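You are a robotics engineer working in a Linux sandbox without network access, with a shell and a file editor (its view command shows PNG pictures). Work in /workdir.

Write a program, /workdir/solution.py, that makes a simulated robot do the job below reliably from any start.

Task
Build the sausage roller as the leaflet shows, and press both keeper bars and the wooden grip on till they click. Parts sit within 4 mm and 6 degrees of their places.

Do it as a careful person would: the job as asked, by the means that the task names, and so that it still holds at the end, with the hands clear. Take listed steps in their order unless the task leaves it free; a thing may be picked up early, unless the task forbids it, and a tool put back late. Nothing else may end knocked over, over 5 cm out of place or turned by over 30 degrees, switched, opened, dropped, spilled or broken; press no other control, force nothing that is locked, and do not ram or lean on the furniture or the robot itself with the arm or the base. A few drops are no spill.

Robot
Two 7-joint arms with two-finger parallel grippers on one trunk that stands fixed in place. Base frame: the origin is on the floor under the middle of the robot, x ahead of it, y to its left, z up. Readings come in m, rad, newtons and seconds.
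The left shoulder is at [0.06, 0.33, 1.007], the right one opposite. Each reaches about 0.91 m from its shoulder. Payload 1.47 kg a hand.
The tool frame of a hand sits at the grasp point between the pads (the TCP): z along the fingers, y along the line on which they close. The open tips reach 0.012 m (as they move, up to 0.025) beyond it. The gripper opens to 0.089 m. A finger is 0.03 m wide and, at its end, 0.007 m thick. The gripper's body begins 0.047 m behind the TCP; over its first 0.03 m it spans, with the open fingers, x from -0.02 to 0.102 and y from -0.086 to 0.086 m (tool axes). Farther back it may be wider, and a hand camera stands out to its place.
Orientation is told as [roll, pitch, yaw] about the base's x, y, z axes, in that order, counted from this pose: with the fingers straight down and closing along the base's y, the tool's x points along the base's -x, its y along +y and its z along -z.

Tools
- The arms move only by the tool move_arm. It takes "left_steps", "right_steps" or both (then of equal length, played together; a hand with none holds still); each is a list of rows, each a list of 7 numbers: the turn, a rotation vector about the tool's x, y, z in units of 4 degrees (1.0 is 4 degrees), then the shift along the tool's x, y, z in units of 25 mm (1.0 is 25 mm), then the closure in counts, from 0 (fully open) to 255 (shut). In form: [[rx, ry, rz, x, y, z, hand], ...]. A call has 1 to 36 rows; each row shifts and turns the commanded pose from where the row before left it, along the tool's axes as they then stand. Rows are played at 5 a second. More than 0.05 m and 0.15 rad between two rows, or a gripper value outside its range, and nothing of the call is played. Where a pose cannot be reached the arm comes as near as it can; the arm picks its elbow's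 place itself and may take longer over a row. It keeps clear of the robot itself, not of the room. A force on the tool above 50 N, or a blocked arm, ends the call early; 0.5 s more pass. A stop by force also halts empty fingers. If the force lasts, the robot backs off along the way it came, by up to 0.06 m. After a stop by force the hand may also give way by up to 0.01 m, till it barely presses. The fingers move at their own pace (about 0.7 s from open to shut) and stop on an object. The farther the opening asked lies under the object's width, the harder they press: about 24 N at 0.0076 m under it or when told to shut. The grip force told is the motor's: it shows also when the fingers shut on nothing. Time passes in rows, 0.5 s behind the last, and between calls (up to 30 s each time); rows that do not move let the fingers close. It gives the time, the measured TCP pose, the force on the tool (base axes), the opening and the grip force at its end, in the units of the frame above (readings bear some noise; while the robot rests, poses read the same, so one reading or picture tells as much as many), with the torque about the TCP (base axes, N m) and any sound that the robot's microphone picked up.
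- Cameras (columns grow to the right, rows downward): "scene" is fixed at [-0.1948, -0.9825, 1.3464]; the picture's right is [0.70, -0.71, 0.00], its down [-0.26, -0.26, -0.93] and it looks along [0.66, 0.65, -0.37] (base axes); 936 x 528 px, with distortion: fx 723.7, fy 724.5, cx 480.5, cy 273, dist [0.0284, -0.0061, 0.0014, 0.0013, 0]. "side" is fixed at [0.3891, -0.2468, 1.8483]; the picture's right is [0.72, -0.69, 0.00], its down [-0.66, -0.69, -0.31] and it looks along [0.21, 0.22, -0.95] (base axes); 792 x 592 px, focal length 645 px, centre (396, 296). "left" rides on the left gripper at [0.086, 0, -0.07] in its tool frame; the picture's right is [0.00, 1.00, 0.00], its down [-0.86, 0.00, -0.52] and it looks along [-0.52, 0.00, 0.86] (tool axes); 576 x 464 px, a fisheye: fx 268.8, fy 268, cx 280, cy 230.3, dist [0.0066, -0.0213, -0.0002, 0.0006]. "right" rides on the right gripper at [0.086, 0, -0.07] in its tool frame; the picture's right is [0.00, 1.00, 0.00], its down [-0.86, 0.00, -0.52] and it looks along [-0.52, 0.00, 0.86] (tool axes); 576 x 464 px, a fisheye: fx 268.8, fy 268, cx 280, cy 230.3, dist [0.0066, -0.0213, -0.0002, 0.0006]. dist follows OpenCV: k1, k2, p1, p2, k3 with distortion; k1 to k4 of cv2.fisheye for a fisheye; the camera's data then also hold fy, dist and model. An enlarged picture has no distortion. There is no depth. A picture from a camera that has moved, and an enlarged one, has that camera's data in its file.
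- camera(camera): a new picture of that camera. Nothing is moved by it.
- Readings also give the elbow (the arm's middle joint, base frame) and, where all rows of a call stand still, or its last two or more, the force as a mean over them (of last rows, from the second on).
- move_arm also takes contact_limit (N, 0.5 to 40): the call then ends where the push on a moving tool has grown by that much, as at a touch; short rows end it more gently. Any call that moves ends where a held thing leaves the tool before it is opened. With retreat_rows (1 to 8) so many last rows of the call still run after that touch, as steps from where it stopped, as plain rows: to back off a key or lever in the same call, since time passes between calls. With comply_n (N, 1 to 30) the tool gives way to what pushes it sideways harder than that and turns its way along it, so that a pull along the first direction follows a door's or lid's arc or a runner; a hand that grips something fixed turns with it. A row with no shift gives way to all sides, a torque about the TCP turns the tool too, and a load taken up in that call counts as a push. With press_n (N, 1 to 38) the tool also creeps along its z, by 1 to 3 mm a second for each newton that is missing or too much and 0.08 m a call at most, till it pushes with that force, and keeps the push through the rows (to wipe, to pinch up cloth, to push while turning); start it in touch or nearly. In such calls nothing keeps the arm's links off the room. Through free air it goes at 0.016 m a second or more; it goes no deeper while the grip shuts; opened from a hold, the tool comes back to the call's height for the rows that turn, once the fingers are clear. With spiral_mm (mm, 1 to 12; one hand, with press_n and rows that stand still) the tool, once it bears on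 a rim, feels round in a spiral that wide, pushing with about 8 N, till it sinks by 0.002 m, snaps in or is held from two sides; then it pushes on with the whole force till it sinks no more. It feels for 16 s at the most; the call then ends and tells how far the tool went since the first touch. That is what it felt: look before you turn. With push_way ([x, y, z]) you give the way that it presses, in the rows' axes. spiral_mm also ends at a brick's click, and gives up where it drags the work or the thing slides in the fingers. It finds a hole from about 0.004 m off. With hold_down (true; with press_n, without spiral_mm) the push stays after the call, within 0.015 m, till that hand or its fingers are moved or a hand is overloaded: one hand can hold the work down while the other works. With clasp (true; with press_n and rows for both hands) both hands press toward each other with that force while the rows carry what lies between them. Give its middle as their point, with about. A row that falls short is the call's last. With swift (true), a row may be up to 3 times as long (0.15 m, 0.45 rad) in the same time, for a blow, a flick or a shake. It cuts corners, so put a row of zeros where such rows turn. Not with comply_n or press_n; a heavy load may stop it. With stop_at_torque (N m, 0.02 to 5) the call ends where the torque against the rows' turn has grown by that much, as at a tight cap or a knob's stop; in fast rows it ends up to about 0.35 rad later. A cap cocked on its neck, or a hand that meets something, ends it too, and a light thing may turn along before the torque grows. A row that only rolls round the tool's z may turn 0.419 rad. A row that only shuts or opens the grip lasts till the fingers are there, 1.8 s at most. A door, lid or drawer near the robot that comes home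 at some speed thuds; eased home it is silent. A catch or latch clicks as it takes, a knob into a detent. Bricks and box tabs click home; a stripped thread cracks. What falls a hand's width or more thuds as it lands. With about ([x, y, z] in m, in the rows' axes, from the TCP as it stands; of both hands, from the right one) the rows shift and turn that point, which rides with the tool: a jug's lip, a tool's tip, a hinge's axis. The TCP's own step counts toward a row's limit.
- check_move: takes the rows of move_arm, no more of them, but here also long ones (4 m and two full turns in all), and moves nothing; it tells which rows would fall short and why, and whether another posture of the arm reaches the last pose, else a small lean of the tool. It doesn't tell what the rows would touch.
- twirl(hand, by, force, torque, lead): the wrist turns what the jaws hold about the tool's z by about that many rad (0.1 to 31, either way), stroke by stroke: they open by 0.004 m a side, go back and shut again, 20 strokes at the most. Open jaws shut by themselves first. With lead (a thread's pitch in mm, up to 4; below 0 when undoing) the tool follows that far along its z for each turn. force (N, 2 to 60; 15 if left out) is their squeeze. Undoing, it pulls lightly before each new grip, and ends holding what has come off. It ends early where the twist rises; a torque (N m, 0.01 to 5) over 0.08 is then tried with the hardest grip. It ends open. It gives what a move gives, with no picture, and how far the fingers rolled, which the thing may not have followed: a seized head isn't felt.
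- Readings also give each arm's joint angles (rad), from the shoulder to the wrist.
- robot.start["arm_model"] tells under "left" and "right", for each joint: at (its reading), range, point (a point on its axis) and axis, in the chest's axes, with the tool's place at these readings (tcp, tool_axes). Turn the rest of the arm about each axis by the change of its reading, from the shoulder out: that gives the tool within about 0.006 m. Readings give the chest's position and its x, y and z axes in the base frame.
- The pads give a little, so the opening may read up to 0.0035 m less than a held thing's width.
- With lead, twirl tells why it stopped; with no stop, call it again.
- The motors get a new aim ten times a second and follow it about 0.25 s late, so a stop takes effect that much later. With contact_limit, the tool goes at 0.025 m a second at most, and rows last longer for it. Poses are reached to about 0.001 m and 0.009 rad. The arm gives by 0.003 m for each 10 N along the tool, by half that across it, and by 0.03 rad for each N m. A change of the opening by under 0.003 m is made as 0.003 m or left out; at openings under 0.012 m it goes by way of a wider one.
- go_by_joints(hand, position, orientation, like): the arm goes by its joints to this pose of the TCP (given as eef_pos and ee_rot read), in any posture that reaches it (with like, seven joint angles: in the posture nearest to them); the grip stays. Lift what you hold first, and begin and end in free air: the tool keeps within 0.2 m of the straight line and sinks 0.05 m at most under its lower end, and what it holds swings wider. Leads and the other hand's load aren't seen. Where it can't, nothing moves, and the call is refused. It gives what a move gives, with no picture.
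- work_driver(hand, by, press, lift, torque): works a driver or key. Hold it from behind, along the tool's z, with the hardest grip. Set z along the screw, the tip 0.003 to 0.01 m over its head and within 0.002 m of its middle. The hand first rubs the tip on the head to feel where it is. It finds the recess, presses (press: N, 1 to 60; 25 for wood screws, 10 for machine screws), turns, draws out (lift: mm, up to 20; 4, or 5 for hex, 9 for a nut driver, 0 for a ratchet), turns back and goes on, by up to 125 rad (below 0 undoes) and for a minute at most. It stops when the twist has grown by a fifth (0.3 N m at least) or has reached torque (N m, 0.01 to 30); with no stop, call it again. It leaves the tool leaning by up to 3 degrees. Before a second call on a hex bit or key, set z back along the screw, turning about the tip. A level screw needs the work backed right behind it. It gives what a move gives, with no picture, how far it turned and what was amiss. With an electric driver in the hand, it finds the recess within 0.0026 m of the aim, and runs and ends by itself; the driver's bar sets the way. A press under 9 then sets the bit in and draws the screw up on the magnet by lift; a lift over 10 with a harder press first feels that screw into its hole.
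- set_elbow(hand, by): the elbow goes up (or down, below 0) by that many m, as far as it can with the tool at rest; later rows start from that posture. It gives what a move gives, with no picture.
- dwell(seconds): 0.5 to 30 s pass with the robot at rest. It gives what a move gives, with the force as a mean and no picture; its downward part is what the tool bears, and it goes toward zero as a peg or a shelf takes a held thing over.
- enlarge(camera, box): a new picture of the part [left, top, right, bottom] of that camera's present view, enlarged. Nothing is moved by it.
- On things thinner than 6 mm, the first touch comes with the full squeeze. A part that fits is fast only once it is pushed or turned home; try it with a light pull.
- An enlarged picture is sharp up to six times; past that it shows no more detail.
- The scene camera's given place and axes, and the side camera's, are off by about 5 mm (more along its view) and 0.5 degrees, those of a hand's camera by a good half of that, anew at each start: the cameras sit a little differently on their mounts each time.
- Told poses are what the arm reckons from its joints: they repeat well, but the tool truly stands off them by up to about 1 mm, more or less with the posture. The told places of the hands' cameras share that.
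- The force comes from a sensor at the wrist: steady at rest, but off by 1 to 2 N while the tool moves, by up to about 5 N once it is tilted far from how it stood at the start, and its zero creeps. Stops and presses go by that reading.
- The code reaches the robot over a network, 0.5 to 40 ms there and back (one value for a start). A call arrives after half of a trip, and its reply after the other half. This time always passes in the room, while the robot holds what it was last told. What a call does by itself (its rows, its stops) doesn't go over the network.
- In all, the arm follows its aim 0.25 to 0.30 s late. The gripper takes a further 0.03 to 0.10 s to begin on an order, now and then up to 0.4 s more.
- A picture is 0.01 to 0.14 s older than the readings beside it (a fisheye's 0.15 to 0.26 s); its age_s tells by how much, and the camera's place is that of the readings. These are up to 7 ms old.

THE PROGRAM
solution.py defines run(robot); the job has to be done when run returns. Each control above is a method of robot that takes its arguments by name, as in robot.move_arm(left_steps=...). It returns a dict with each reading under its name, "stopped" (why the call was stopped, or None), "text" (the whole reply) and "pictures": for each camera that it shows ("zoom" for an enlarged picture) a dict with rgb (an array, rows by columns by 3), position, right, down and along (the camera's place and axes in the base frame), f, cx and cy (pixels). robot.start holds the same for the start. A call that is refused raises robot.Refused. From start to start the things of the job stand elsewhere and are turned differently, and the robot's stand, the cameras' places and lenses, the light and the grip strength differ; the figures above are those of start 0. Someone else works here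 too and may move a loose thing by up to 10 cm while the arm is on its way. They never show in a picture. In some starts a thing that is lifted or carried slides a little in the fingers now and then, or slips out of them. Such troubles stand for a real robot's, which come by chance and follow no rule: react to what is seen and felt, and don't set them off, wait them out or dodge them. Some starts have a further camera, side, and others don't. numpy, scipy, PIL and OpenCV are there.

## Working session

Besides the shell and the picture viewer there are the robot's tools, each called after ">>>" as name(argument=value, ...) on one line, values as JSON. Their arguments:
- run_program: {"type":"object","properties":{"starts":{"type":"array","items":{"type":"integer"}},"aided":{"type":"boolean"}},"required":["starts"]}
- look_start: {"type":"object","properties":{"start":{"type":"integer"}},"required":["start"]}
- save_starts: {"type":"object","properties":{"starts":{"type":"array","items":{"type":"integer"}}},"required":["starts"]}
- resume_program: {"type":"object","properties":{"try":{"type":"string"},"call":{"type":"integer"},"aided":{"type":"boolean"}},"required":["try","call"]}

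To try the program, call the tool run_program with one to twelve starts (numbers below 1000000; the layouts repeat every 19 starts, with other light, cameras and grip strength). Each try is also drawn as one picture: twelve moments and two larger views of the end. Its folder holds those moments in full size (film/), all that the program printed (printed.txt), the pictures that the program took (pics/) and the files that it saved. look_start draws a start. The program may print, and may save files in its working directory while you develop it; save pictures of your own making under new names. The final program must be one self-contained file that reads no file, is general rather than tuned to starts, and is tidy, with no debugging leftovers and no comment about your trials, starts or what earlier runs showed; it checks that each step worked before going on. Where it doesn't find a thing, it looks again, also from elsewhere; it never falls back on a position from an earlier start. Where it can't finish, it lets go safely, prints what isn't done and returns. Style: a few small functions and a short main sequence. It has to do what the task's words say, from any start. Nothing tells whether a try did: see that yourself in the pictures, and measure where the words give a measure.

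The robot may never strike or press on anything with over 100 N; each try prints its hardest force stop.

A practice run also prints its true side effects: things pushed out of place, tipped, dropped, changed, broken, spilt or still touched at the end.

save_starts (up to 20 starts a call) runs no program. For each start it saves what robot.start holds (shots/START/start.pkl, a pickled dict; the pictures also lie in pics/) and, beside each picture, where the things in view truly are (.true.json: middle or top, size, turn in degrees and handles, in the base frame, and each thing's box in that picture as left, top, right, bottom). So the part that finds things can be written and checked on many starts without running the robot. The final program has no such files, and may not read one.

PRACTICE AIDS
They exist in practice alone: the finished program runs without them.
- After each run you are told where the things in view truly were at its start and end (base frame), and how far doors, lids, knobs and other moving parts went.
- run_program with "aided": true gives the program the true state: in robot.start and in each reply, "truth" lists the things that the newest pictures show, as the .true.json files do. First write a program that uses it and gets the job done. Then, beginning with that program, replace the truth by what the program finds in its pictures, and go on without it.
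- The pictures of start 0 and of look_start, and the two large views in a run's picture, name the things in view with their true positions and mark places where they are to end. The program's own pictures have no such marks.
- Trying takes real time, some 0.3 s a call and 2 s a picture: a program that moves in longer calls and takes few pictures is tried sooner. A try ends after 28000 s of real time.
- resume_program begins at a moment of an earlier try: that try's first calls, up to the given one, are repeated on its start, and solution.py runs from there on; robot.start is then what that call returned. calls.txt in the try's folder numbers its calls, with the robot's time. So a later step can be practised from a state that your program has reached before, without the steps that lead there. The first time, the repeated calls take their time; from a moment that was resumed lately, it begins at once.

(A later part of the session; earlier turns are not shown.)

```bash
cd /workdir && ls && wc -l src/*.py && cat build.sh && cat src/a_geo.py src/b_see.py
```

```text
__pycache__
arm.py
build.sh
dev_drop.py
dev_flip.py
dev_grip.py
dev_probe.py
devtail.py
dv.py
ed.py
eng.py
g_frame.py
g_parts.py
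geo.py
ls.py
mont.py
p.py
pics
raw.py
runs
shots
sm.py
solution.py
src
src_013
src_019
src_020
src_021
start0
t1.py
t10.py
t11.py
t12.py
t13.py
t14.py
t15.py
t16.py
t17.py
t18.py
t19.py
t2.py
t20.py
t21.py
t22.py
t23.py
t24.py
t25.py
t26.py
t27.py
t28.py
t29.py
t3.py
t30.py
t31.py
t32.py
t33.py
t34.py
t35.py
t36.py
t37.py
t4.py
t5.py
t6.py
t7.py
t8.py
t9.py
tmp
tr.sh
tt.py
vw.py
x1.py
x2.py
xlib.py
  316 src/a_geo.py
  258 src/b_see.py
  168 src/c_arm.py
  130 src/d_plan.py
  195 src/e_find.py
  383 src/f_job.py
 1450 total
#!/bin/bash
cd /workdir; cat src/*.py > solution.py
[ "$1" = final ] || cat devtail.py $2 >> solution.py
python -m py_compile solution.py && wc -l solution.py
"""Builds the sausage roller. Lengths are in mm, angles in degrees, poses are 4 x 4 matrices."""
from collections import namedtuple
from contextlib import suppress
from functools import cache
from itertools import product
from operator import attrgetter

import cv2
import numpy as np
from numpy.linalg import inv, norm
from scipy.spatial.transform import Rotation

X, Y, Z = np.eye(3)
SIGNS = (-1, 1)
TABLE = 740


# Geometry

def turn(vector):
    return Rotation.from_rotvec(vector, degrees=True).as_matrix()


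def pose(at=(0, 0, 0), axes=np.eye(3)):
    T = np.eye(4)
    T[:3, :3], T[:3, 3] = axes, at
    return T


def twist(step):
    """The pose of six numbers: a shift and a rotation vector."""
    return pose(step[:3], turn(step[3:]))


def untwist(T):
    return np.r_[T[:3, 3], Rotation.from_matrix(T[:3, :3]).as_rotvec(degrees=True)]


def spun(vector):
    return pose(axes=turn(vector))


def raised(T, height):
    return pose(height * Z) @ T


def carry(T, points):
    return np.asarray(points, float) @ T[:3, :3].T + T[:3, 3]


def wrap(angle):
    return (angle + 180) % 360 - 180


def bearing(vector):
    return np.degrees(np.arctan2(vector[1], vector[0]))


def heading(T):
    """Level axes that head the way of this pose."""
    return turn(bearing(T[:, 0]) * Z)


def spots(xs, ys):
    return list(product(xs, ys))


def both(*values):
    return [k * value for value in values for k in SIGNS]


class Shape:
    """A rigid thing: its edges, and the boxes and cylinders that it fills. If it is matt, only its outline shows."""

    def __init__(self, matt=False):
        self.edges, self.cones, self.solids, self.matt = [], [], [], matt

    def line(self, a, b, count):
        a, b = np.array(a, float), np.array(b, float)
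        along = np.linspace(0, 1, 2 * count + 1)[1::2, None]
        self.edges.append(np.c_[a + along * (b - a), np.tile((b - a) / norm(b - a), (count, 1))])

    def ring(self, centre, axis, radius, count):
        u, v = np.roll(axis, 1), np.roll(axis, 2)
        angle = np.linspace(0, 2 * np.pi, count, endpoint=False)[:, None]
        self.edges.append(np.c_[centre + radius * (np.cos(angle) * u + np.sin(angle) * v),
                                np.cos(angle) * v - np.sin(angle) * u])

    def solid(self, low, high, axis=None):
        low, high = np.array(low, float), np.array(high, float)
        self.solids.append(((low + high) / 2, abs(high - low) / 2, axis))

    def lathe(self, origin, axis, profile, count):
        """A turned body; the profile lists places along the axis with their radii."""
        for (s0, r0), (s1, r1) in zip(profile, profile[1:]):
            for k in np.linspace(0, 1, 2 * count + 1)[1::2]:
                self.cones.append([*(origin + (s0 + k * (s1 - s0)) * axis), *axis, r0 + k * (r1 - r0),
                                   (r1 - r0) / (s1 - s0)])
            across = min(r0, r1) * (1 - abs(axis))
            self.solid(origin + s0 * axis - across, origin + s1 * axis + across, axis)

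    def outline(self, eye):
        """The edge points that face the eye, silhouettes of round parts included, and their directions."""
        rows = list(self.edges)
        if self.cones:
            centre, axis, radius, slope = np.split(np.array(self.cones), [3, 6, 7], axis=1)
            height = ((eye - centre) * axis).sum(1, keepdims=True)
            out = eye - centre - height * axis
            far = norm(out, axis=1, keepdims=True) + 1e-9
            cos = (radius + slope * height) / far
            for side in (-1, 1):
                ray = (cos * out + side * np.sqrt(np.maximum(1 - cos ** 2, 0)) * np.cross(axis, out)) / far
                rows.append(np.c_[centre + radius * ray, axis + slope * ray][abs(cos[:, 0]) < 1])
        rows = np.vstack(rows)
        rows = rows[~self.hides(eye, rows[:, :3] + 0.3 * self.matt * (rows[:, :3] - eye), -0.15)]
        return rows[:, :3], rows[:, 3:]

    def hides(self, eye, points, margin):
        """Which of the points lie behind one of the solids."""
        hidden = np.zeros(len(points), bool)
        ray = eye - points + 1e-9
        for centre, half, axis in self.solids:
            start, half = points - centre, half + margin
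            ends = np.sort([(-half - start) / ray, (half - start) / ray], axis=0)
            enter, leave = ends[0].max(1), ends[1].min(1)
            if axis is not None:
                flat = 1 - abs(axis)
                a, b, c = ray ** 2 @ flat, start * ray @ flat, start ** 2 @ flat - (half * flat).max() ** 2
                root = np.sqrt(np.maximum(b * b - a * c, 0))
                enter, leave = np.maximum(enter, (-b - root) / a), np.minimum(leave, (-b + root) / a)
            hidden |= np.maximum(enter, 0) < np.minimum(leave, 1)
        return hidden

    def distance(self, points, nearest):
        """How near the nearest of the points comes to the solids, or the given distance if none is nearer."""
        for centre, half, axis in self.solids:
            near = points[(abs(points - centre) < half + nearest).all(1)] - centre
            out = abs(near) - half
            if axis is not None:
                flat = 1 - abs(axis)
                out = np.c_[out @ abs(axis), norm(near * flat, axis=1) - (half * flat).max()]
            nearest = (norm(np.maximum(out, 0), axis=1) + np.minimum(out.max(1), 0)).min(initial=nearest)
        return nearest


# The things of the kit. A part's x runs along its length; the frame's x points to its tab.

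def frame_shape():
    s = Shape()
    for i in SIGNS:
        s.solid([i * 69, -128, 0], [i * 95, 128, 4])
        s.solid([-69, i * 100, 0], [69, i * 128, 4])
        for z in (0, 4):
            s.line([i * 69, -100, z], [i * 69, 100, z], 24)
            s.line([-69, i * 100, z], [69, i * 100, z], 20)
            s.line([-95, i * 128, z], [95, i * 128, z], 20)
            s.line([95, i * 16, z], [146, i * 16, z], 12)
            s.line([146, 0, z], [146, i * 16, z], 5)
            for j in SIGNS:
                s.line([i * 95, j * 20, z], [i * 95, j * 128, z], 12)
    for x, j in product((-82, 82), SIGNS):
        s.solid([x - 6.4, j * 110, 4], [x + 6.4, j * 126, 44])
        s.lathe(np.array([x, j * 118, 0]), Z, [(44, 3), (53, 3)], 4)
        s.ring([x, j * 118, 54], Z, 2, 8)
        for y in (110, 126):
            s.line([x - 6.4, j * y, 44], [x + 6.4, j * y, 44], 5)
        for k in SIGNS:
            s.solid([x + k * 2.35, j * 100, 4], [x + k * 6.4, j * 110, 42])
            s.line([x + k * 6.4, j * 100, 44], [x + k * 6.4, j * 126, 44], 10)
            s.line([x + k * 3.8, j * 100, 44], [x + k * 3.8, j * 110, 44], 4)
            for y in (100, 126):
                s.line([x + k * 6.4, j * y, 4], [x + k * 6.4, j * y, 44], 8)
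    s.solid([95, -16, 0], [146, 16, 4])
    s.lathe(130 * X, Z, [(4, 4.9), (27, 4.9)], 6)
    s.ring([130, 0, 28], Z, 3.9, 12)
    return s


def rail_shape():
    s = Shape()
    s.solid([-109.5, -2, -20], [109.5, 2, 8])
    ends = [-109.5, *(40 * notch + k * 6.5 for notch in range(-2, 3) for k in SIGNS), 109.5]
    for a, b in zip(ends[::2], ends[1::2]):
        s.solid([a, -2, 8], [b, 2, 20])
        for k, x in zip(SIGNS, (a, b)):
            s.line([a, 2 * k, 20], [b, 2 * k, 20], 6)
            s.line([x, -1.5, 20], [x, 1.5, 20], 4)
    for notch, k in product(range(-80, 81, 40), SIGNS):
        s.line([notch - 3.5, 2 * k, 8], [notch + 3.5, 2 * k, 8], 2)
        s.line([notch + 3.5 * k, -1.5, 17], [notch + 3.5 * k, 1.5, 17], 2)
        for j in SIGNS:
            s.line([notch + 3.5 * k, 2 * j, 8], [notch + 3.5 * k, 2 * j, 17], 2)
    for k in SIGNS:
        s.line([-109.5, 2 * k, -20], [109.5, 2 * k, -20], 12)
        for j in SIGNS:
            s.line([109.5 * j, 2 * k, -20], [109.5 * j, 2 * k, 20], 6)
    return s


def bar_shape():
    s = Shape(matt=True)
    s.solid([-126, -7, -7], [126, 7, 7])
    for k, side in product(SIGNS, both(7)):
        s.line([-126, 7 * k, side], [126, 7 * k, side], 25)
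        s.line([126 * k, -6, side], [126 * k, 6, side], 8)
        s.line([126 * k, side, -6], [126 * k, side, 6], 8)
    return s


def holes_shape():
    """The sides of the two holes in a bar's top."""
    s = Shape()
    for x, y in spots(both(118), both(3.6)):
        s.line([x - 1.5, y, 7], [x + 1.5, y, 7], 8)
    return s


def roller_shape():
    s = Shape()
    s.lathe(0 * X, X, [(-72, 11), (72, 11)], 12)
    for k in SIGNS:
        s.lathe(0 * X, k * X, [(73, 5.5), (78, 5.5)], 5)
        s.lathe(0 * X, k * X, [(79, 3), (90, 3)], 8)
        for along, radius, count in ((73, 10, 24), (78.8, 4.7, 12), (91, 2.2, 8)):
            s.ring(k * along * X, X, radius, count)
    return s


def grip_shape():
    s = Shape()
    s.lathe(0 * X, X, [(-33, 12), (-21, 12), (-9, 12), (2, 12.9), (13, 14.1), (20, 14.3), (29, 13.2), (33, 5.7)], 5)
    s.ring(-33 * X, X, 12, 32)
    s.ring(29 * X, X, 13.2, 24)
    return s


def tray_shape(half_width, blocks=()):
    s = Shape()
    s.solid([-140, -half_width, 0], [140, half_width, 4])
    for x, y in blocks:
        s.solid([x - 2, y - 6, 4], [x + 2, y + 6, 12])
    for k in SIGNS:
        s.solid([140 * k, -half_width, 0], [137 * k, half_width, 14])
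        s.solid([-140, half_width * k, 0], [140, (half_width - 3) * k, 14])
        for inset, z in ((0, 0), (0, 14), (3, 14)):
            x, y = 140 - inset, half_width - inset
            s.line([x * k, -y, z], [x * k, y, z], 20)
            s.line([-x, y * k, z], [x, y * k, z], 20)
    return s


def box_shape(*half):
    s = Shape()
    s.solid(np.negative(half), half)
    return s


def tip_of(width):
    """How far the finger tips reach past the TCP at this opening."""
    return 24.5 - 12.5 * (max(width - 30, 0) / 59) ** 1.5


def hand_shape(width, camera=True, margin=0):
    """The gripper at this opening, in the tool's axes."""
    s, tip = Shape(), tip_of(width)
    for k in SIGNS:
        for half, thick, back, front in ((16, 7, 42, 0), (9, 13, 60, 10), (18, 36, 75, 40)):
            s.solid([-half, k * width / 2, tip - back], [half, k * (width / 2 + thick), tip - front])
    s.solid([-30, -50, -150], [30, 50, -44])
    s.solid([-60, -25, -125], [-30, 25, -80])
    if camera:
        s.solid([30, -18, -105], [108, 18, -65])
    s.solids = [(centre, half + margin, axis) for centre, half, axis in s.solids]
    return s


SHAPES = {"frame": frame_shape(), "rail": rail_shape(), "bar": bar_shape(), "roller": roller_shape(),
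          "grip": grip_shape(), "holes": holes_shape(), "rail tray": tray_shape(130),
          "roller tray": tray_shape(115, spots(range(-117, 118, 26), both(56)))}
HALF_LENGTH = {"frame": 146, "rail": 109.5, "bar": 126, "roller": 91, "grip": 33}
# How far a part's body reaches from its middle: along, and at the least and most across.
BODY = {"rail": (105, 2, 20), "bar": (108, 7, 10), "roller": (68, 11, 11), "grip": (25, 12, 14)}
UPRIGHT = turn(-90 * Y)
SEATS = [
    *(("rail", pose([82 * k, 0, 24], turn(90 * Z))) for k in SIGNS),
    *(("roller", pose([0, y, 35])) for y in range(-80, 81, 40)),
    *(("bar", pose([82 * k, 0, 51], turn(90 * Z))) for k in SIGNS),
    ("grip", pose([130, 0, 37], UPRIGHT)),
]


def ends(kind):
    return np.outer(SIGNS, X) * HALF_LENGTH[kind]


class Thing:
    """A thing at a pose, with how far it may be off and how well pictures bore that out."""

    def __init__(self, kind, T, doubt=None, score=1.0, shape=None):
        self.kind, self.T, self.doubt, self.score, self.shape = kind, T, doubt, score, shape or SHAPES[kind]

    def ends(self):
        return carry(self.T, ends(self.kind))

    def core(self):
        return carry(self.T, np.outer(np.linspace(-1, 1, 61), BODY[self.kind][0] * X))

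    def distance(self, points, at_most=10):
        return self.shape.distance(carry(inv(self.T), points), at_most)


def overlaps(part, things, gap=-2.5):
    margin = max(BODY[part.kind][1] + gap, 1)
    return any(thing.distance(part.core(), margin) < margin for thing in things)


# Seeing

def peaks_of(rows):
    return rows * (rows >= cv2.dilate(rows, np.ones((1, 3))))


class View:
    """A picture, its camera's pose and the things that may stand in the way."""

    def __init__(self, picture, mount=np.eye(4), screens=()):
        self.data, self.screens = picture, list(screens)
        axes = np.array([picture["right"], picture["down"], picture["along"]]).T
        self.T = pose(1000 * np.array(picture["position"]), Rotation.from_matrix(axes).as_matrix()) @ mount
        self.image = cv2.GaussianBlur(picture["rgb"].astype(np.float32) + 20, (0, 0), 0.8)

    def pixels(self, points):
        x, y, z = np.moveaxis(carry(inv(self.T), points), -1, 0)
        lens = self.data
        if lens.get("model") == "fisheye":
            off = np.hypot(x, y) + 1e-9
            angle = np.arctan2(off, z)
            scale = angle * np.polyval([*lens["dist"][::-1], 1], np.minimum(angle, 1.3) ** 2) / off
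        else:
            scale = 1 / np.maximum(z, 1e-3)
        return np.stack([lens["cx"] + lens["f"] * scale * x, lens["cy"] + lens.get("fy", lens["f"]) * scale * y], -1)

    def inside(self, uv):
        lens, (height, width) = self.data, self.image.shape[:2]
        ok = (uv.min(-1) > 3) & (uv[..., 0] < width - 4) & (uv[..., 1] < height - 4)
        if lens.get("model") == "fisheye":
            ok &= norm(uv - [lens["cx"], lens["cy"]], axis=-1) < 1.03 * lens["f"]
        return ok

    def sample(self, uv):
        return cv2.remap(self.image, uv.astype(np.float32), None, cv2.INTER_LINEAR, borderMode=cv2.BORDER_REPLICATE)

    def edges(self, shape, T):
        """The shape's edge points in sight, their normals in the picture and their pixels per mm."""
        eye = self.T[:3, 3]
        points, ways = shape.outline(carry(inv(T), eye))
        points, ways = carry(T, points), ways @ T[:3, :3].T
        uv = self.pixels(points)
        along = self.pixels(points + ways) - uv
        scale = norm(self.pixels(points + self.T[:3, 0]) - uv, axis=1)
        ok = self.inside(uv) & (norm(along, axis=1) > 0.25 * scale)
        for screen, at in self.screens:
            ok[ok] = ~screen.hides(carry(inv(at), eye), carry(inv(at), points[ok]), 0.3)
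        return points[ok], along[ok, ::-1] * [1, -1] / norm(along[ok], axis=1, keepdims=True), scale[ok]

    def flanks(self, points, normal, reach, count):
        """The colours just before and behind so many steps along each point's normal, reach pixels to either side."""
        across = self.pixels(points)[:, None] + np.linspace(-reach, reach, count).T[..., None] * normal[:, None]
        side = (normal[:, ::-1] * [1, -1])[:, None]
        gap = np.maximum(2 * reach / count, 0.75)[:, None, None] * normal[:, None]
        return [sum(self.sample(across + k * side + j * gap) for k in (-2, 0, 2)) for j in SIGNS]

    def offsets(self, points, normal, reach):
        """For each point the way to the likeliest edge along its normal, and how clear that edge is."""
        before, behind = self.flanks(points, normal, reach, 25)
        contrast = norm((behind - before) / before.mean(1, keepdims=True), axis=2)
        peaks, steps, each = peaks_of(contrast), np.linspace(-1, 1, 25), np.arange(len(points))
        best = (peaks * np.exp(-2 * steps ** 2))[:, 1:-1].argmax(1) + 1
        low, top, high = (contrast[each, best + k] for k in (-1, 0, 1))
        way = steps[best] + np.clip((low - high) / np.minimum(low - 2 * top + high, -1e-6), -1, 1) / 24
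        return way * reach, (np.minimum(peaks[each, best] / 0.08, 1) * (1 - way ** 2)) ** 2

    def leverage(self, T, points, normal):
        """How far the points move along their normals for each of the six numbers of a twist of T."""
        slopes = ((self.pixels(points + np.eye(3)[:, None]) - self.pixels(points)) * normal).sum(2).T @ T[:3, :3]
        return np.c_[slopes, np.radians(np.cross(carry(inv(T), points), slopes))]


LYING = (3, 3, 0.3, 0.1, 0.1, 2.5)
FREE = (3, 3, 3, 2, 2, 2)
PERCHED = (3, 3, 4, 8, 4, 2)
SCORE = attrgetter("score")
GUESSES = np.random.default_rng(0).normal(size=(3000, 6))


def spread_of(kind, spread):
    """The short grip may be turned further than the long parts; the square bar settles on one of its faces."""
    return np.r_[1, 1, 1, {"grip": (3, 3, 3), "bar": (0.3, 1, 1)}.get(kind, (1, 1, 1))] * spread


def vote(views, shape, T, basis, spread):
    """Of many twists about the basis, the one that lays most of the shape's edges on edges of the pictures."""
    levers, evidence = [np.zeros((1, 6))], [np.zeros((1, 91), "f")]
    for view in views:
        points, normal, scale = view.edges(shape, T)
        if len(points):
            peaks = peaks_of(norm(np.log(np.divide(*view.flanks(points, normal, 15 * scale, 91))), axis=2))
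            evidence.append(peaks / (peaks + 0.1))
            levers.append(3 * view.leverage(basis, points, normal) / scale[:, None] * spread)
    levers, evidence, best = np.vstack(levers), np.vstack(evidence), np.zeros((60, 6))
    for width, blur in ((1.3, 5), (0.3, 3), (0.1, 3)):
        guesses = np.repeat(best, len(GUESSES) // len(best), 0) + width * GUESSES
        widened = cv2.blur(cv2.dilate(evidence, np.ones((1, 3))), (blur, 1))
        votes = np.take_along_axis(widened, np.clip(45.5 + levers @ guesses.T, 0, 90).astype(int), 1).sum(0)
        best = guesses[np.argsort(0.5 * (guesses ** 2).sum(1) - votes)[:len(best)]]
    return best[0] * spread


def fit(views, kind, T, spread=LYING, axes=np.eye(3), reach=2.5, mount_spread=None):
    """Lay a thing's edges on the pictures' edges, straying from T by about spread along and about the axes.

    Gives the thing, scored by the share of its edges that were found. With mount_spread the camera is taken
    to stray on its mount too, and the views are corrected for that.
    """
    shape, basis, cameras = SHAPES[kind], pose(T[:3, 3], axes), [view.T for view in views]
    sigma = np.r_[spread_of(kind, spread), mount_spread or 6 * [1e-4]]
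    x, trust = np.zeros(12), sigma ** -2
    for share in () if mount_spread else (1, 0.6, 0.3):
        at = basis @ twist(x[:6])
        x[:6] += vote(views, shape, at @ inv(basis) @ T, at, share * sigma[:6])
    for within in np.geomspace(reach, 0.7, 6):
        at = basis @ twist(x[:6])
        normal_matrix, pull, found = np.diag(trust), -trust * x, [np.zeros(5)]
        for view in views:
            points, normal, scale = view.edges(shape, at @ inv(basis) @ T)
            if len(points):
                offset, clear = view.offsets(points, normal, np.maximum(within * scale, 2))
                rows = np.c_[view.leverage(at, points, normal), -view.leverage(view.T, points, normal)]
                weight = clear / ((0.4 * scale) ** 2 + 1)
                normal_matrix += weight * rows.T @ rows
                pull += weight * offset @ rows
                found.append(clear)
        x += np.linalg.solve(normal_matrix, pull)
        for view, camera in zip(views, cameras):
            view.T = camera @ twist(x[6:])
    return Thing(kind, basis @ twist(x[:6]) @ inv(basis) @ T, spread, np.concatenate(found).mean())


# The ways a thing may rest: its kind, its pose over the support, and the heights at which its outline shows.
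RESTS = [
    ("frame", pose(), (2, 6)),
    ("rail tray", pose(), (12, 16)),
    ("roller tray", pose(), (12, 16)),
    ("rail", pose(20 * Z), (38, 42)),
    ("rail", pose(2 * Z, turn(90 * X)), (2, 5)),
    ("rail", pose(14 * Z, turn(50 * X)), (0, 30)),
    ("bar", pose(7 * Z), (12, 16)),
    ("roller", pose(11 * Z), (2, 20)),
    ("grip", pose(13.3 * Z, turn(-3 * Y)), (4, 22)),
    ("grip", pose(33 * Z, UPRIGHT), (48, 66)),
]
CELL = 1.5


def marks_of(kind, rest):
    """What tells a part beside its outline: paints, each with spots that show it (1) or that do not (-1)."""
    half = 7 + 23 * abs(rest[0, 0])
    return {"roller": [(1, spots(range(-66, 67, 12), [0]), "gleam"), (-1, spots(both(100), both(0, 4)), "gleam"),
                       (1, spots(both(76), both(1.5)), "dark"), (-1, spots(both(76), both(15)), "dark")],
            "bar": [(1, spots(range(-110, 111, 20), both(3)), "black")],
            "grip": [(1, spots(np.linspace(-half, half, 7), both(7)), "red"),
                     (-1, spots(both(half + 12), both(0, 19)), "red")]}.get(kind, [])


def paints(image):
    """How much each cell of a top view shows each paint, and an edge in each of 16 directions; in per cent."""
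    white = np.median(image[image[..., 2] >= np.percentile(image[..., 2], 75)], axis=0)
    red, green, blue = np.moveaxis(image - white, 2, 0)
    bright = image[..., 2] - cv2.medianBlur(np.uint8(40 * image[..., 2]), 25) / 40
    dark = cv2.medianBlur(np.uint8(40 * image[..., 0]), 71) / 40 - image[..., 0]
    maps = {"gleam": cv2.dilate(bright, np.ones((5, 5))) / 0.3, "dark": dark / 0.5,
            "black": np.minimum(dark / 0.4, (0.22 + blue - green) / 0.12),
            "red": np.minimum(red - green - 0.14, red - 2 * green + blue - 0.02) / 0.08}
    maps = {name: np.clip(paint, 0, 1) for name, paint in maps.items()}
    slope = cv2.Sobel(image, -1, 0, 1) + 1j * cv2.Sobel(image, -1, 1, 0)
    grain = -(slope ** 2).sum(2) / ((abs(slope) ** 2).sum(2) + 0.06)
    maps |= {k: (grain * np.exp(-2j * np.pi * k / 16)).real for k in range(16)}
    return {name: np.int16(100 * paint) for name, paint in maps.items()}


def search(view, kind, rest, heights, floor):
    """The likeliest poses of a thing that rests so on a floor, in the stretch of table under a view, with scores."""
    points, ways = SHAPES[kind].outline(carry(inv(rest), [0.1, 0.1, 900]))
    points, ways = carry(rest, points), ways @ rest[:3, :3].T
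    shown = (points[:, 2] > heights[0]) & (points[:, 2] < heights[1]) & (abs(ways[:, 2]) < 0.7)
    groups = [(1, points[shown, :2], np.arctan2(ways[shown, 1], ways[shown, 0])), *marks_of(kind, rest)]
    full = 100 * sum(weight > 0 for weight, _, _ in groups)
    rim, size = int(max(norm(group, axis=1).max() for _, group, _ in groups) / CELL) + 2, 308
    steps = CELL * (np.arange(size + 2 * rim) - size // 2 - rim)
    ground = np.stack(np.meshgrid(710 + steps, view.T[1, 3] + steps, floor + np.mean(heights), indexing="ij"), -1)
    uv = view.pixels(ground[:, :, 0])
    maps = {name: paint * view.inside(uv) for name, paint in paints(np.log(view.sample(uv))).items()}
    best, yaws = np.zeros((size, size), "f"), np.zeros((size, size))
    for yaw in np.arange(0, 360 if kind in ("frame", "rail", "grip") else 180, 90 / rim):
        score = np.zeros_like(best)
        for weight, group, paint in groups:
            cells = np.rint(rim + np.array(group) @ turn(yaw * Z)[:2, :2].T / CELL).astype(int)
            names = [paint] * len(cells) if isinstance(paint, str) else np.rint(16 * (paint / np.pi + yaw / 180)) % 16
            total = sum(maps[name][i:i + size, j:j + size] for name, (i, j) in zip(names, cells))
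            score += np.float32(weight / len(cells) / full) * total
        yaws[score > best] = yaw
        best = np.maximum(best, score)
    found = []
    while len(found) < 10:
        i, j = np.unravel_index(best.argmax(), best.shape)
        found.append((best[i, j], pose([*ground[i + rim, j + rim, 0, :2], floor], turn(yaws[i, j] * Z)) @ rest))
        cv2.ellipse(best, (j, i), (rim // 2, 8), 90 - yaws[i, j], 0, 360, 0, -1)
    return found


STARTS = np.array([6 * [0], 6 * [1], [1, -1, -1, 1, -1, -1], [-1, 1, -1, -1, 1, -1], [-1, -1, 1, -1, -1, 1]])


def refit(views, kind, T, spread):
    """The best of several fits from starts round about T; a rail or grip may also lie the other way round."""
    basis = pose(T[:3, 3], heading(T))
    yaws = (0, 180) if kind == "grip" or kind == "rail" and T[2, 2] < 0.95 else (0,)
    starts = [basis @ twist(step) @ spun(yaw * Z) @ inv(basis) @ T
              for step, yaw in product(STARTS * spread_of(kind, spread), yaws)]
    return max((fit(views, kind, start, spread, heading(T)) for start in starts), key=SCORE)


def look_alikes(part, eye):
    """Poses that look much the same from the eye: with one end nearer and the other farther, or a rail rolled."""
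    for share in (0, *both(0.04, 0.1)):
        rays = (part.ends() - eye) * [[1 - share], [1 + share]]
        rays *= 2 * HALF_LENGTH[part.kind] / norm(rays[1] - rays[0])
        swing = Rotation.align_vectors([rays[1] - rays[0]], [part.T[:3, 0]])[0].as_matrix()
        yield pose(eye + rays.mean(0), swing @ part.T[:3, :3])
    if part.kind == "rail":
        yield from (part.T @ spun(roll * X) for roll in both(30))


def evidence(views, part):
    """How well the views bear a part out: its edges along and across both have to show, and most of it."""
    clear, across = [0], [False]
    for view in views:
        points, normal, scale = view.edges(part.shape, part.T)
        if len(points):
            clear += [*view.offsets(points, normal, np.maximum(0.7 * scale, 2))[1]]
            across += [*(abs(view.leverage(part.T, points, normal)[:, 0]) > 0.5 * scale)]
    shares = (np.bincount(across, clear, 2) + np.mean(clear)) / (np.bincount(across, minlength=2) + 1)
    whole = len(part.shape.outline(carry(inv(part.T), views[0].T[:3, 3]))[0])
    return np.sqrt(shares.prod()) * min(len(clear) / whole + 0.45, 1)


def locate(views, part, things):
    """A loose part as these views show it, whether it lies flat or on one of the things, and a bar with its holes."""
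    kind, eye = part.kind, views[0].T[:3, 3]
    seen = perched = refit(views, kind, part.T, part.doubt)
    for _ in range(2):
        perched = max((fit(views, kind, T, PERCHED, heading(T)) for T in look_alikes(perched, eye)), key=SCORE)
        perched = max(perched, refit(views, kind, perched.T, PERCHED), key=SCORE)
    if kind != "frame" and perched.score > seen.score + 0.06 * (part.doubt == LYING and not overlaps(seen, things)):
        seen = perched
    if kind == "bar" and part.doubt != FREE:
        facing = max((seen.T @ spun(roll * X) for roll in range(0, 360, 90)), key=lambda T: T[:3, 2] @ (eye - T[:3, 3]))
        holes = fit(views, "holes", facing, 6 * [0.1], reach=1).score > 0.25
        seen.T = max((facing @ spun(roll * X) for roll in ((0, 180) if holes else both(90))),
                     key=lambda T: T[:3, 2] @ part.T[:3, 2])
    seen.score = evidence(views, seen)
    return seen
```

```bash
cd /workdir && cat src/c_arm.py src/d_plan.py
```

```text
# The arms

DOWN = np.diag([-1.0, 1.0, -1.0])
CAMERA = pose([86, 0, -70], np.array([[0, 1, 0], [-0.8559, 0, -0.5171], [-0.5171, 0, 0.8559]]).T)
LONGEST = 643
READY = np.radians([0, 0, 0, 130, 0, 30, 0]).tolist()


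class Trouble(Exception):
    """A step did not work."""


class NewPlan(Trouble):
    """A closer look has shown that a step has to be planned again."""


def pointing(roll, pitch, yaw):
    """The tool's axes for an orientation as the robot tells it."""
    return Rotation.from_euler("xyz", [roll, pitch, yaw], degrees=True).as_matrix() @ DOWN


def angles_of(T):
    return Rotation.from_matrix(T[:3, :3] @ DOWN).as_euler("xyz", degrees=True)


def camera_over(spot, height, yaw, pitch=25):
    """The tool pose that puts the hand's camera at this height over a spot of the table."""
    axes = pointing(0, pitch, yaw)
    return pose([*spot, TABLE + height] - axes @ CAMERA[:3, 3], axes)


class Arm:
    def __init__(self, robot, side):
        self.robot, self.side = robot, side
        model = robot.start["arm_model"][side]
        self.shoulder = 1000 * (np.array(robot.start["chest position"]) + model["point"][0])
        self.outward, self.twist_sign = np.sign(self.shoulder[1]), np.sign(model["axis"][6][2])
        self.home = camera_over([620, 350 * self.outward], 340, 180)
        self.closure, self.mount, self.calibrated, self.clicked = 0, np.eye(4), False, False
        self.kind = self.held = self.origin = None
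        self.note(robot.start)
        self.aim = self.T

    def note(self, reply):
        def read(name):
            return np.array(reply[f"{self.side}_{name}"])
        self.T = pose(1000 * read("eef_pos"), pointing(*np.degrees(read("ee_rot"))))
        self.width, self.force = 1000 * read("grip_width"), read("force")
        self.joints = np.degrees(read("joint angles"))

    def stretch(self, T):
        """How far from the shoulder the wrist has to stand for this tool pose."""
        way = self.shoulder - T[..., :3, 3] + 247 * T[..., :3, 2]
        along = (way * T[..., :3, 2]).sum(-1)
        return np.hypot(along, np.sqrt((way ** 2).sum(-1) - along ** 2) - 76)

    def drawn_in(self, T):
        while self.stretch(T) > LONGEST + 4:
            T = pose(0.002 * (self.shoulder - T[:3, 3]) * [1, 1, 0]) @ T
        return T

    def twist_for(self, T):
        """The last joint's angle for this tool pose; 0 has the camera on the far side."""
        return wrap(bearing(T[..., :3, 0].T) - bearing((T[..., :3, 3] - self.shoulder).T))

    def effort(self, T):
        """How awkward these tool poses are; infinite where the arm does not reach."""
        stretch, twist_angle, fingers = self.stretch(T), self.twist_for(T), T[..., :3, 2]
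        out = (T[..., :3, 3] - self.shoulder)[..., :2]
        outward = (fingers[..., :2] * out).sum(-1) / norm(out, axis=-1)
        ok = (stretch < LONGEST) & (abs(twist_angle) < 150) & (fingers[..., 2] < -0.5) & (outward > -0.3)
        cost = np.maximum(stretch - 620, 0) / 20 + (twist_angle / 110) ** 2 + 6 * abs(T[..., 2, 1])
        return np.where(ok, cost + 5 * np.maximum(-T[..., 2, 0], 0), np.inf)

    def play(self, poses, rest=0, **options):
        """Run through the poses, then rest for some rows. Gives the reason if the arm stopped early."""
        poses = [self.aim, *poses]
        steps = [untwist(inv(a) @ b) for a, b in zip(poses, poses[1:])] + rest * [np.zeros(6)]
        rows = [[*(step[3:] / 4).tolist(), *(step[:3] / 25).tolist(), self.closure] for step in steps]
        for first in range(0, len(rows), 36):
            reply = self.robot.move_arm(**{f"{self.side}_steps": rows[first:first + 36]}, **options)
            self.note(reply)
            self.clicked |= any(word in str(reply.get("heard")) for word in ("snap", "click"))
            if reply["stopped"]:
                break
        self.aim = self.T if reply["stopped"] else poses[-1] @ twist(untwist(inv(poses[-1]) @ self.T) / 2)
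        return reply["stopped"]

    def move(self, *targets, step=35, **options):
        """Go through the targets in straight lines, drawn in where the arm is too short."""
        poses, here, twist_angle = [], self.aim, self.twist_sign * self.joints[6]
        for target in targets:
            a, b = angles_of(here), angles_of(target)
            swing = bearing(target[:3, 3] - self.shoulder) - bearing(here[:3, 3] - self.shoulder)
            about = self.twist_for(target) - twist_angle + swing
            change = np.r_[b[:2] - a[:2], about + wrap(b[2] - a[2] - about)]
            way = target[:3, 3] - here[:3, 3]
            count = int(max(norm(way) / step, abs(change).sum() / 7.5)) + 1
            for k in np.arange(1, count + 1) / count:
                T = pose(here[:3, 3] + k * way, pointing(*(a + k * change)))
                poses.append(self.drawn_in(T) if k < 1 else T)
            here, twist_angle = target, self.twist_for(target)
        return self.play(poses, **options)

    def go(self, *targets, **options):
        """A move that has to arrive."""
        stopped = self.move(*targets, **options)
        if not stopped and norm((self.T - targets[-1])[:3, 3]) > 3:
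            self.play([], rest=2)
            self.aim = self.T
            stopped = self.move(targets[-1], step=10, rest=3)
        if stopped or norm((self.T - targets[-1])[:3, 3]) > 5:
            raise Trouble(f"the {self.side} arm did not arrive ({stopped})")

    def settle(self, target, points, within=0.7):
        """Go to a pose and trim it till these points of the held thing stand plumb with their places."""
        for attempt in range(6):
            self.go(target, step=10, rest=2)
            if norm((carry(self.T, points) - carry(target, points))[:, :2], axis=1).max() < within + 0.1 * attempt:
                break

    def travel(self, target, height, **options):
        """Go to a pose by way of at least this height over the table."""
        level = max(TABLE + height, min(self.aim[2, 3], target[2, 3]))
        corners = [self.drawn_in(raised(T, level - T[2, 3])) for T in (self.aim, target) if T[2, 3] < level - 1]
        self.go(*corners, target, **options)

    def park(self):
        """Go home with open fingers, and unwind the shoulder there."""
        def away():
            return norm(untwist(inv(self.home) @ self.T)) > 5
        if away():
            self.go(self.drawn_in(raised(self.aim, max(TABLE + 150 - self.aim[2, 3], 0))))
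            self.open_to(89.9)
            with suppress(Trouble):
                self.go(self.home, rest=3)
        if away() or abs(self.joints[2]) > 40:
            self.note(self.robot.go_by_joints(hand=self.side, position=(self.home[:3, 3] / 1000).tolist(),
                                              orientation=np.radians(angles_of(self.home)).tolist(), like=READY))
            self.aim = self.T
            self.go(self.home, rest=3)

    def open_to(self, width):
        self.closure = float(np.clip((89.9 - width) / 0.352, 0, 255))

    def holds(self):
        return self.width > 89.9 - 0.352 * self.closure + 1.5

    def grip(self, width):
        self.open_to(width)
        return self.play([], rest=2)

    def look(self, screens=(), around=None, size=None):
        """A picture of the hand's camera: whole, or enlarged to size mm round a point."""
        if around is None:
            picture = self.robot.camera(camera=self.side)["pictures"][self.side]
        else:
            lens = View(self.robot.start["pictures"][self.side])
            lens.T = self.T @ CAMERA @ self.mount
            half = lens.data["f"] * np.arctan(size / 2 / norm(around - lens.T[:3, 3]))
            limit = np.array(lens.image.shape[1::-1])
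            middle = np.clip(lens.pixels(around), half, limit - half)
            box = np.clip([middle - half, middle + half], 0, limit).ravel().tolist()
            picture = self.robot.enlarge(camera=self.side, box=box)["pictures"]["zoom"]
        own = hand_shape(self.width, camera=False), self.T
        return View(picture, self.mount, [own, *((thing.shape, thing.T) for thing in screens)])


# Choosing grasps

@cache
def hand_points(width):
    """Points that fill the gripper and its camera."""
    points = []
    for centre, half, _ in hand_shape(width).solids:
        gap = 4 if half.min() < 8 else 9
        points += product(*(np.linspace(c - h, c + h, int(2 * h / gap) + 2) for c, h in zip(centre, half)))
    return np.array(points)


def clearance(T, width, things):
    """How near the hand, so placed and opened, comes to the table or one of the things."""
    points = carry(T, hand_points(width))
    low = points[points[:, 2] < TABLE + 110]
    distances = [thing.distance(points if thing.kind == "hand" else low)
                 for thing in things if norm((thing.T - T)[:3, 3]) < 330]
    return min([points[:, 2].min() - TABLE, *distances])


# The holds on each thing: a cost, the side from which the hand comes, the width between the pads, and where
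# along the thing, how deep and at what lean the pads may take it; the first of each is liked best.
# The depth is that of the pads' foremost corner past the thing's middle.
HOLDS = {
    "rail": [(0, pose(), 4, (0, *both(15, 30, 45, 60, 75)), (10, 6), (20, 10, 0, 30, 40)),
             *((0, spun(roll * X), 40, (0, *both(20, 40, 55, 70, 85)), (0.8,), (0, 10, 20)) for roll in both(90))],
    "bar": [(0, spun(roll * X), 14, (0, *both(20, 40, 60, 80)), (3.5, 1), (15, 0, 25, 35)) for roll in (0, 90, 180)],
    "roller": [(0, pose(), 22, (0, *both(20, 40)), (7, 5, 3, 1.5), (0, 10, 20, 30)),
               (20, pose(), 22, (0,), (0, -1.5, -3), (0,))],
    "grip": [(0, pose(), 24, (-17, -22), (9, 6, 3), (0, 15, 30)),
             (0, spun(90 * Y), 28.5, (0,), (-9,), (0, 10, 20, 30)),
             (5, spun(90 * Z), 66, (0, *both(6)), (7,), (0, 15))],
    "frame": [(0, pose([130, 0, 16], turn(yaw * Z)), 9.8, (0,), (8,), (0, 15, 30)) for yaw in (0, 45, 90, 135)],
}


@cache
def grasps(kind, roll=0):
    """The ways to hold a thing: a cost, the tool's pose in the thing's axes and the width between the pads.

    A rail that leans, rolled by so much, may also be taken from straight above by its upper and lower edges.
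    """
    ways, (width, height) = [], abs(turn(roll * X)[1:, 1:]) @ [4, 40]
    leaning = [(3, spun(-roll * X), width, (0, *both(25, 50, 75)), (height / 2 - 1.2, height / 2 - 2.5), (0, 10))]
    for base, side, width, alongs, depths, leans in HOLDS[kind] + leaning * (5 < abs(abs(roll) - 90) < 40):
        for along, depth, lean, end in product(alongs, depths, leans, (0, 180)):
            T = pose([0, 0, 16 * np.sin(np.radians(lean)) - depth], pointing(0, lean, 180)) @ pose(-tip_of(width) * Z)
            cost = abs((along - alongs[0]) / 22) ** 1.6 + (depths[0] - depth) ** 2 / 5 + abs(lean - leans[0]) / 15
            ways.append((base + cost, side @ pose(along * X) @ spun(end * Z) @ T, width))
    return sorted(ways, key=lambda way: way[0])


@cache
def likenesses(kind):
    """The turns of a thing that make no difference."""
    rolls = range(0, 360, 5) if kind in ("roller", "grip") else [0]
    yaws = [0] if kind in ("grip", "frame") else [0, 180]
    return np.array([spun(yaw * Z) @ spun(roll * X) for yaw, roll in product(yaws, rolls)])


def stance(poses, efforts, width, things, gaps, limit):
    """The cheapest of these tool poses at a part that has room: its cost, the pose and the opening."""
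    best = limit, None, None
    for index in np.argsort(efforts)[:12]:
        T = poses[index]
        if efforts[index] >= best[0]:
            break
        if (shut := clearance(T, width, things)) > 1:
            for gap in gaps:
                room = min(gap, shut, clearance(T, width + 2 * gap, things))
                cost = efforts[index] + max(4 - room, 0) ** 2 / 2
                if room > 1 and cost < best[0] and clearance(T @ pose(-15 * Z), width + 2 * gap, things) > 1:
                    best = cost, T, width + 2 * gap
                if room == min(gap, shut):
                    break
    return best


Transfer = namedtuple("Transfer", "cost arm goal take opening give release width waiting")


def plan_transfer(arms, part, goal, things, holding=(), waiting=(), limit=20, ways=None):
    """The cheapest way to bring a part to a goal in one grasp, clear of a hand that holds it or waits for it."""
    best, roll = None, round(bearing(part.T[2, [2, 1]])) if part.kind == "rail" else 0
    for (cost, grasp, width), arm in product(ways or grasps(part.kind, roll), arms):
        if cost >= limit:
            break
        takes, gives = (T @ likenesses(part.kind) @ grasp for T in (part.T, goal))
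        taking, giving = arm.effort(takes), arm.effort(gives)
        take = stance(takes, taking, width, [*things, *holding], (8, 5, 2.5), limit - cost - giving.min())
        if take[1] is not None:
            give = stance(gives, giving, width, [*things, *waiting], (4, 2.5), limit - cost - take[0])
            if give[1] is not None:
                best = Transfer(cost + take[0] + give[0], arm, goal, *take[1:], *give[1:], width, waiting)
                limit = best.cost - 0.3
    return best


def meetings(part, taker, goal):
    """Poses in the air at which a hand may take a part over: lengthwise to it, or with the goal's top toward it."""
    top_up = UPRIGHT if part.kind == "grip" else turn(-90 * taker.outward * round(goal[2, 1]) * X)
    for x, share, axes in product((640, 580), (1, 0), (turn(90 * Z), turn(-45 * taker.outward * X))):
        yield pose([x, share * np.clip(part.T[1, 3], -200, 200), TABLE + 110], axes @ top_up)


def plan_hand_over(giver, taker, part, goal, things):
    """The giver's transfer in a cheap pair of transfers by way of a meeting."""
    best, limit = None, 35
    for meeting in meetings(part, taker, goal):
        alone = limit > 10 and plan_transfer([giver], part, meeting, things)
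        for way in grasps(part.kind) if alone else ():
            second = plan_transfer([taker], Thing(part.kind, meeting), goal, things, ways=[way],
                                   limit=min(limit - alone.cost, 20))
            if second:
                waiting = [Thing("hand", second.take, shape=hand_shape(second.width + 20, margin=6))]
                if first := plan_transfer([giver], part, meeting, things, waiting=waiting, limit=limit - second.cost):
                    best, limit = first, first.cost + second.cost - 1
    return best


def plan_route(arms, part, goal, things):
    """The first transfer on a part's way: straight to the goal, or to where the other hand takes it over."""
    plan = plan_transfer(arms, part, goal, things)
    for giver, taker in (arms, arms[::-1]):
        if not plan and plan_transfer([giver], part, part.T, things):
            plan = plan_hand_over(giver, taker, part, goal, things)
    return plan
```

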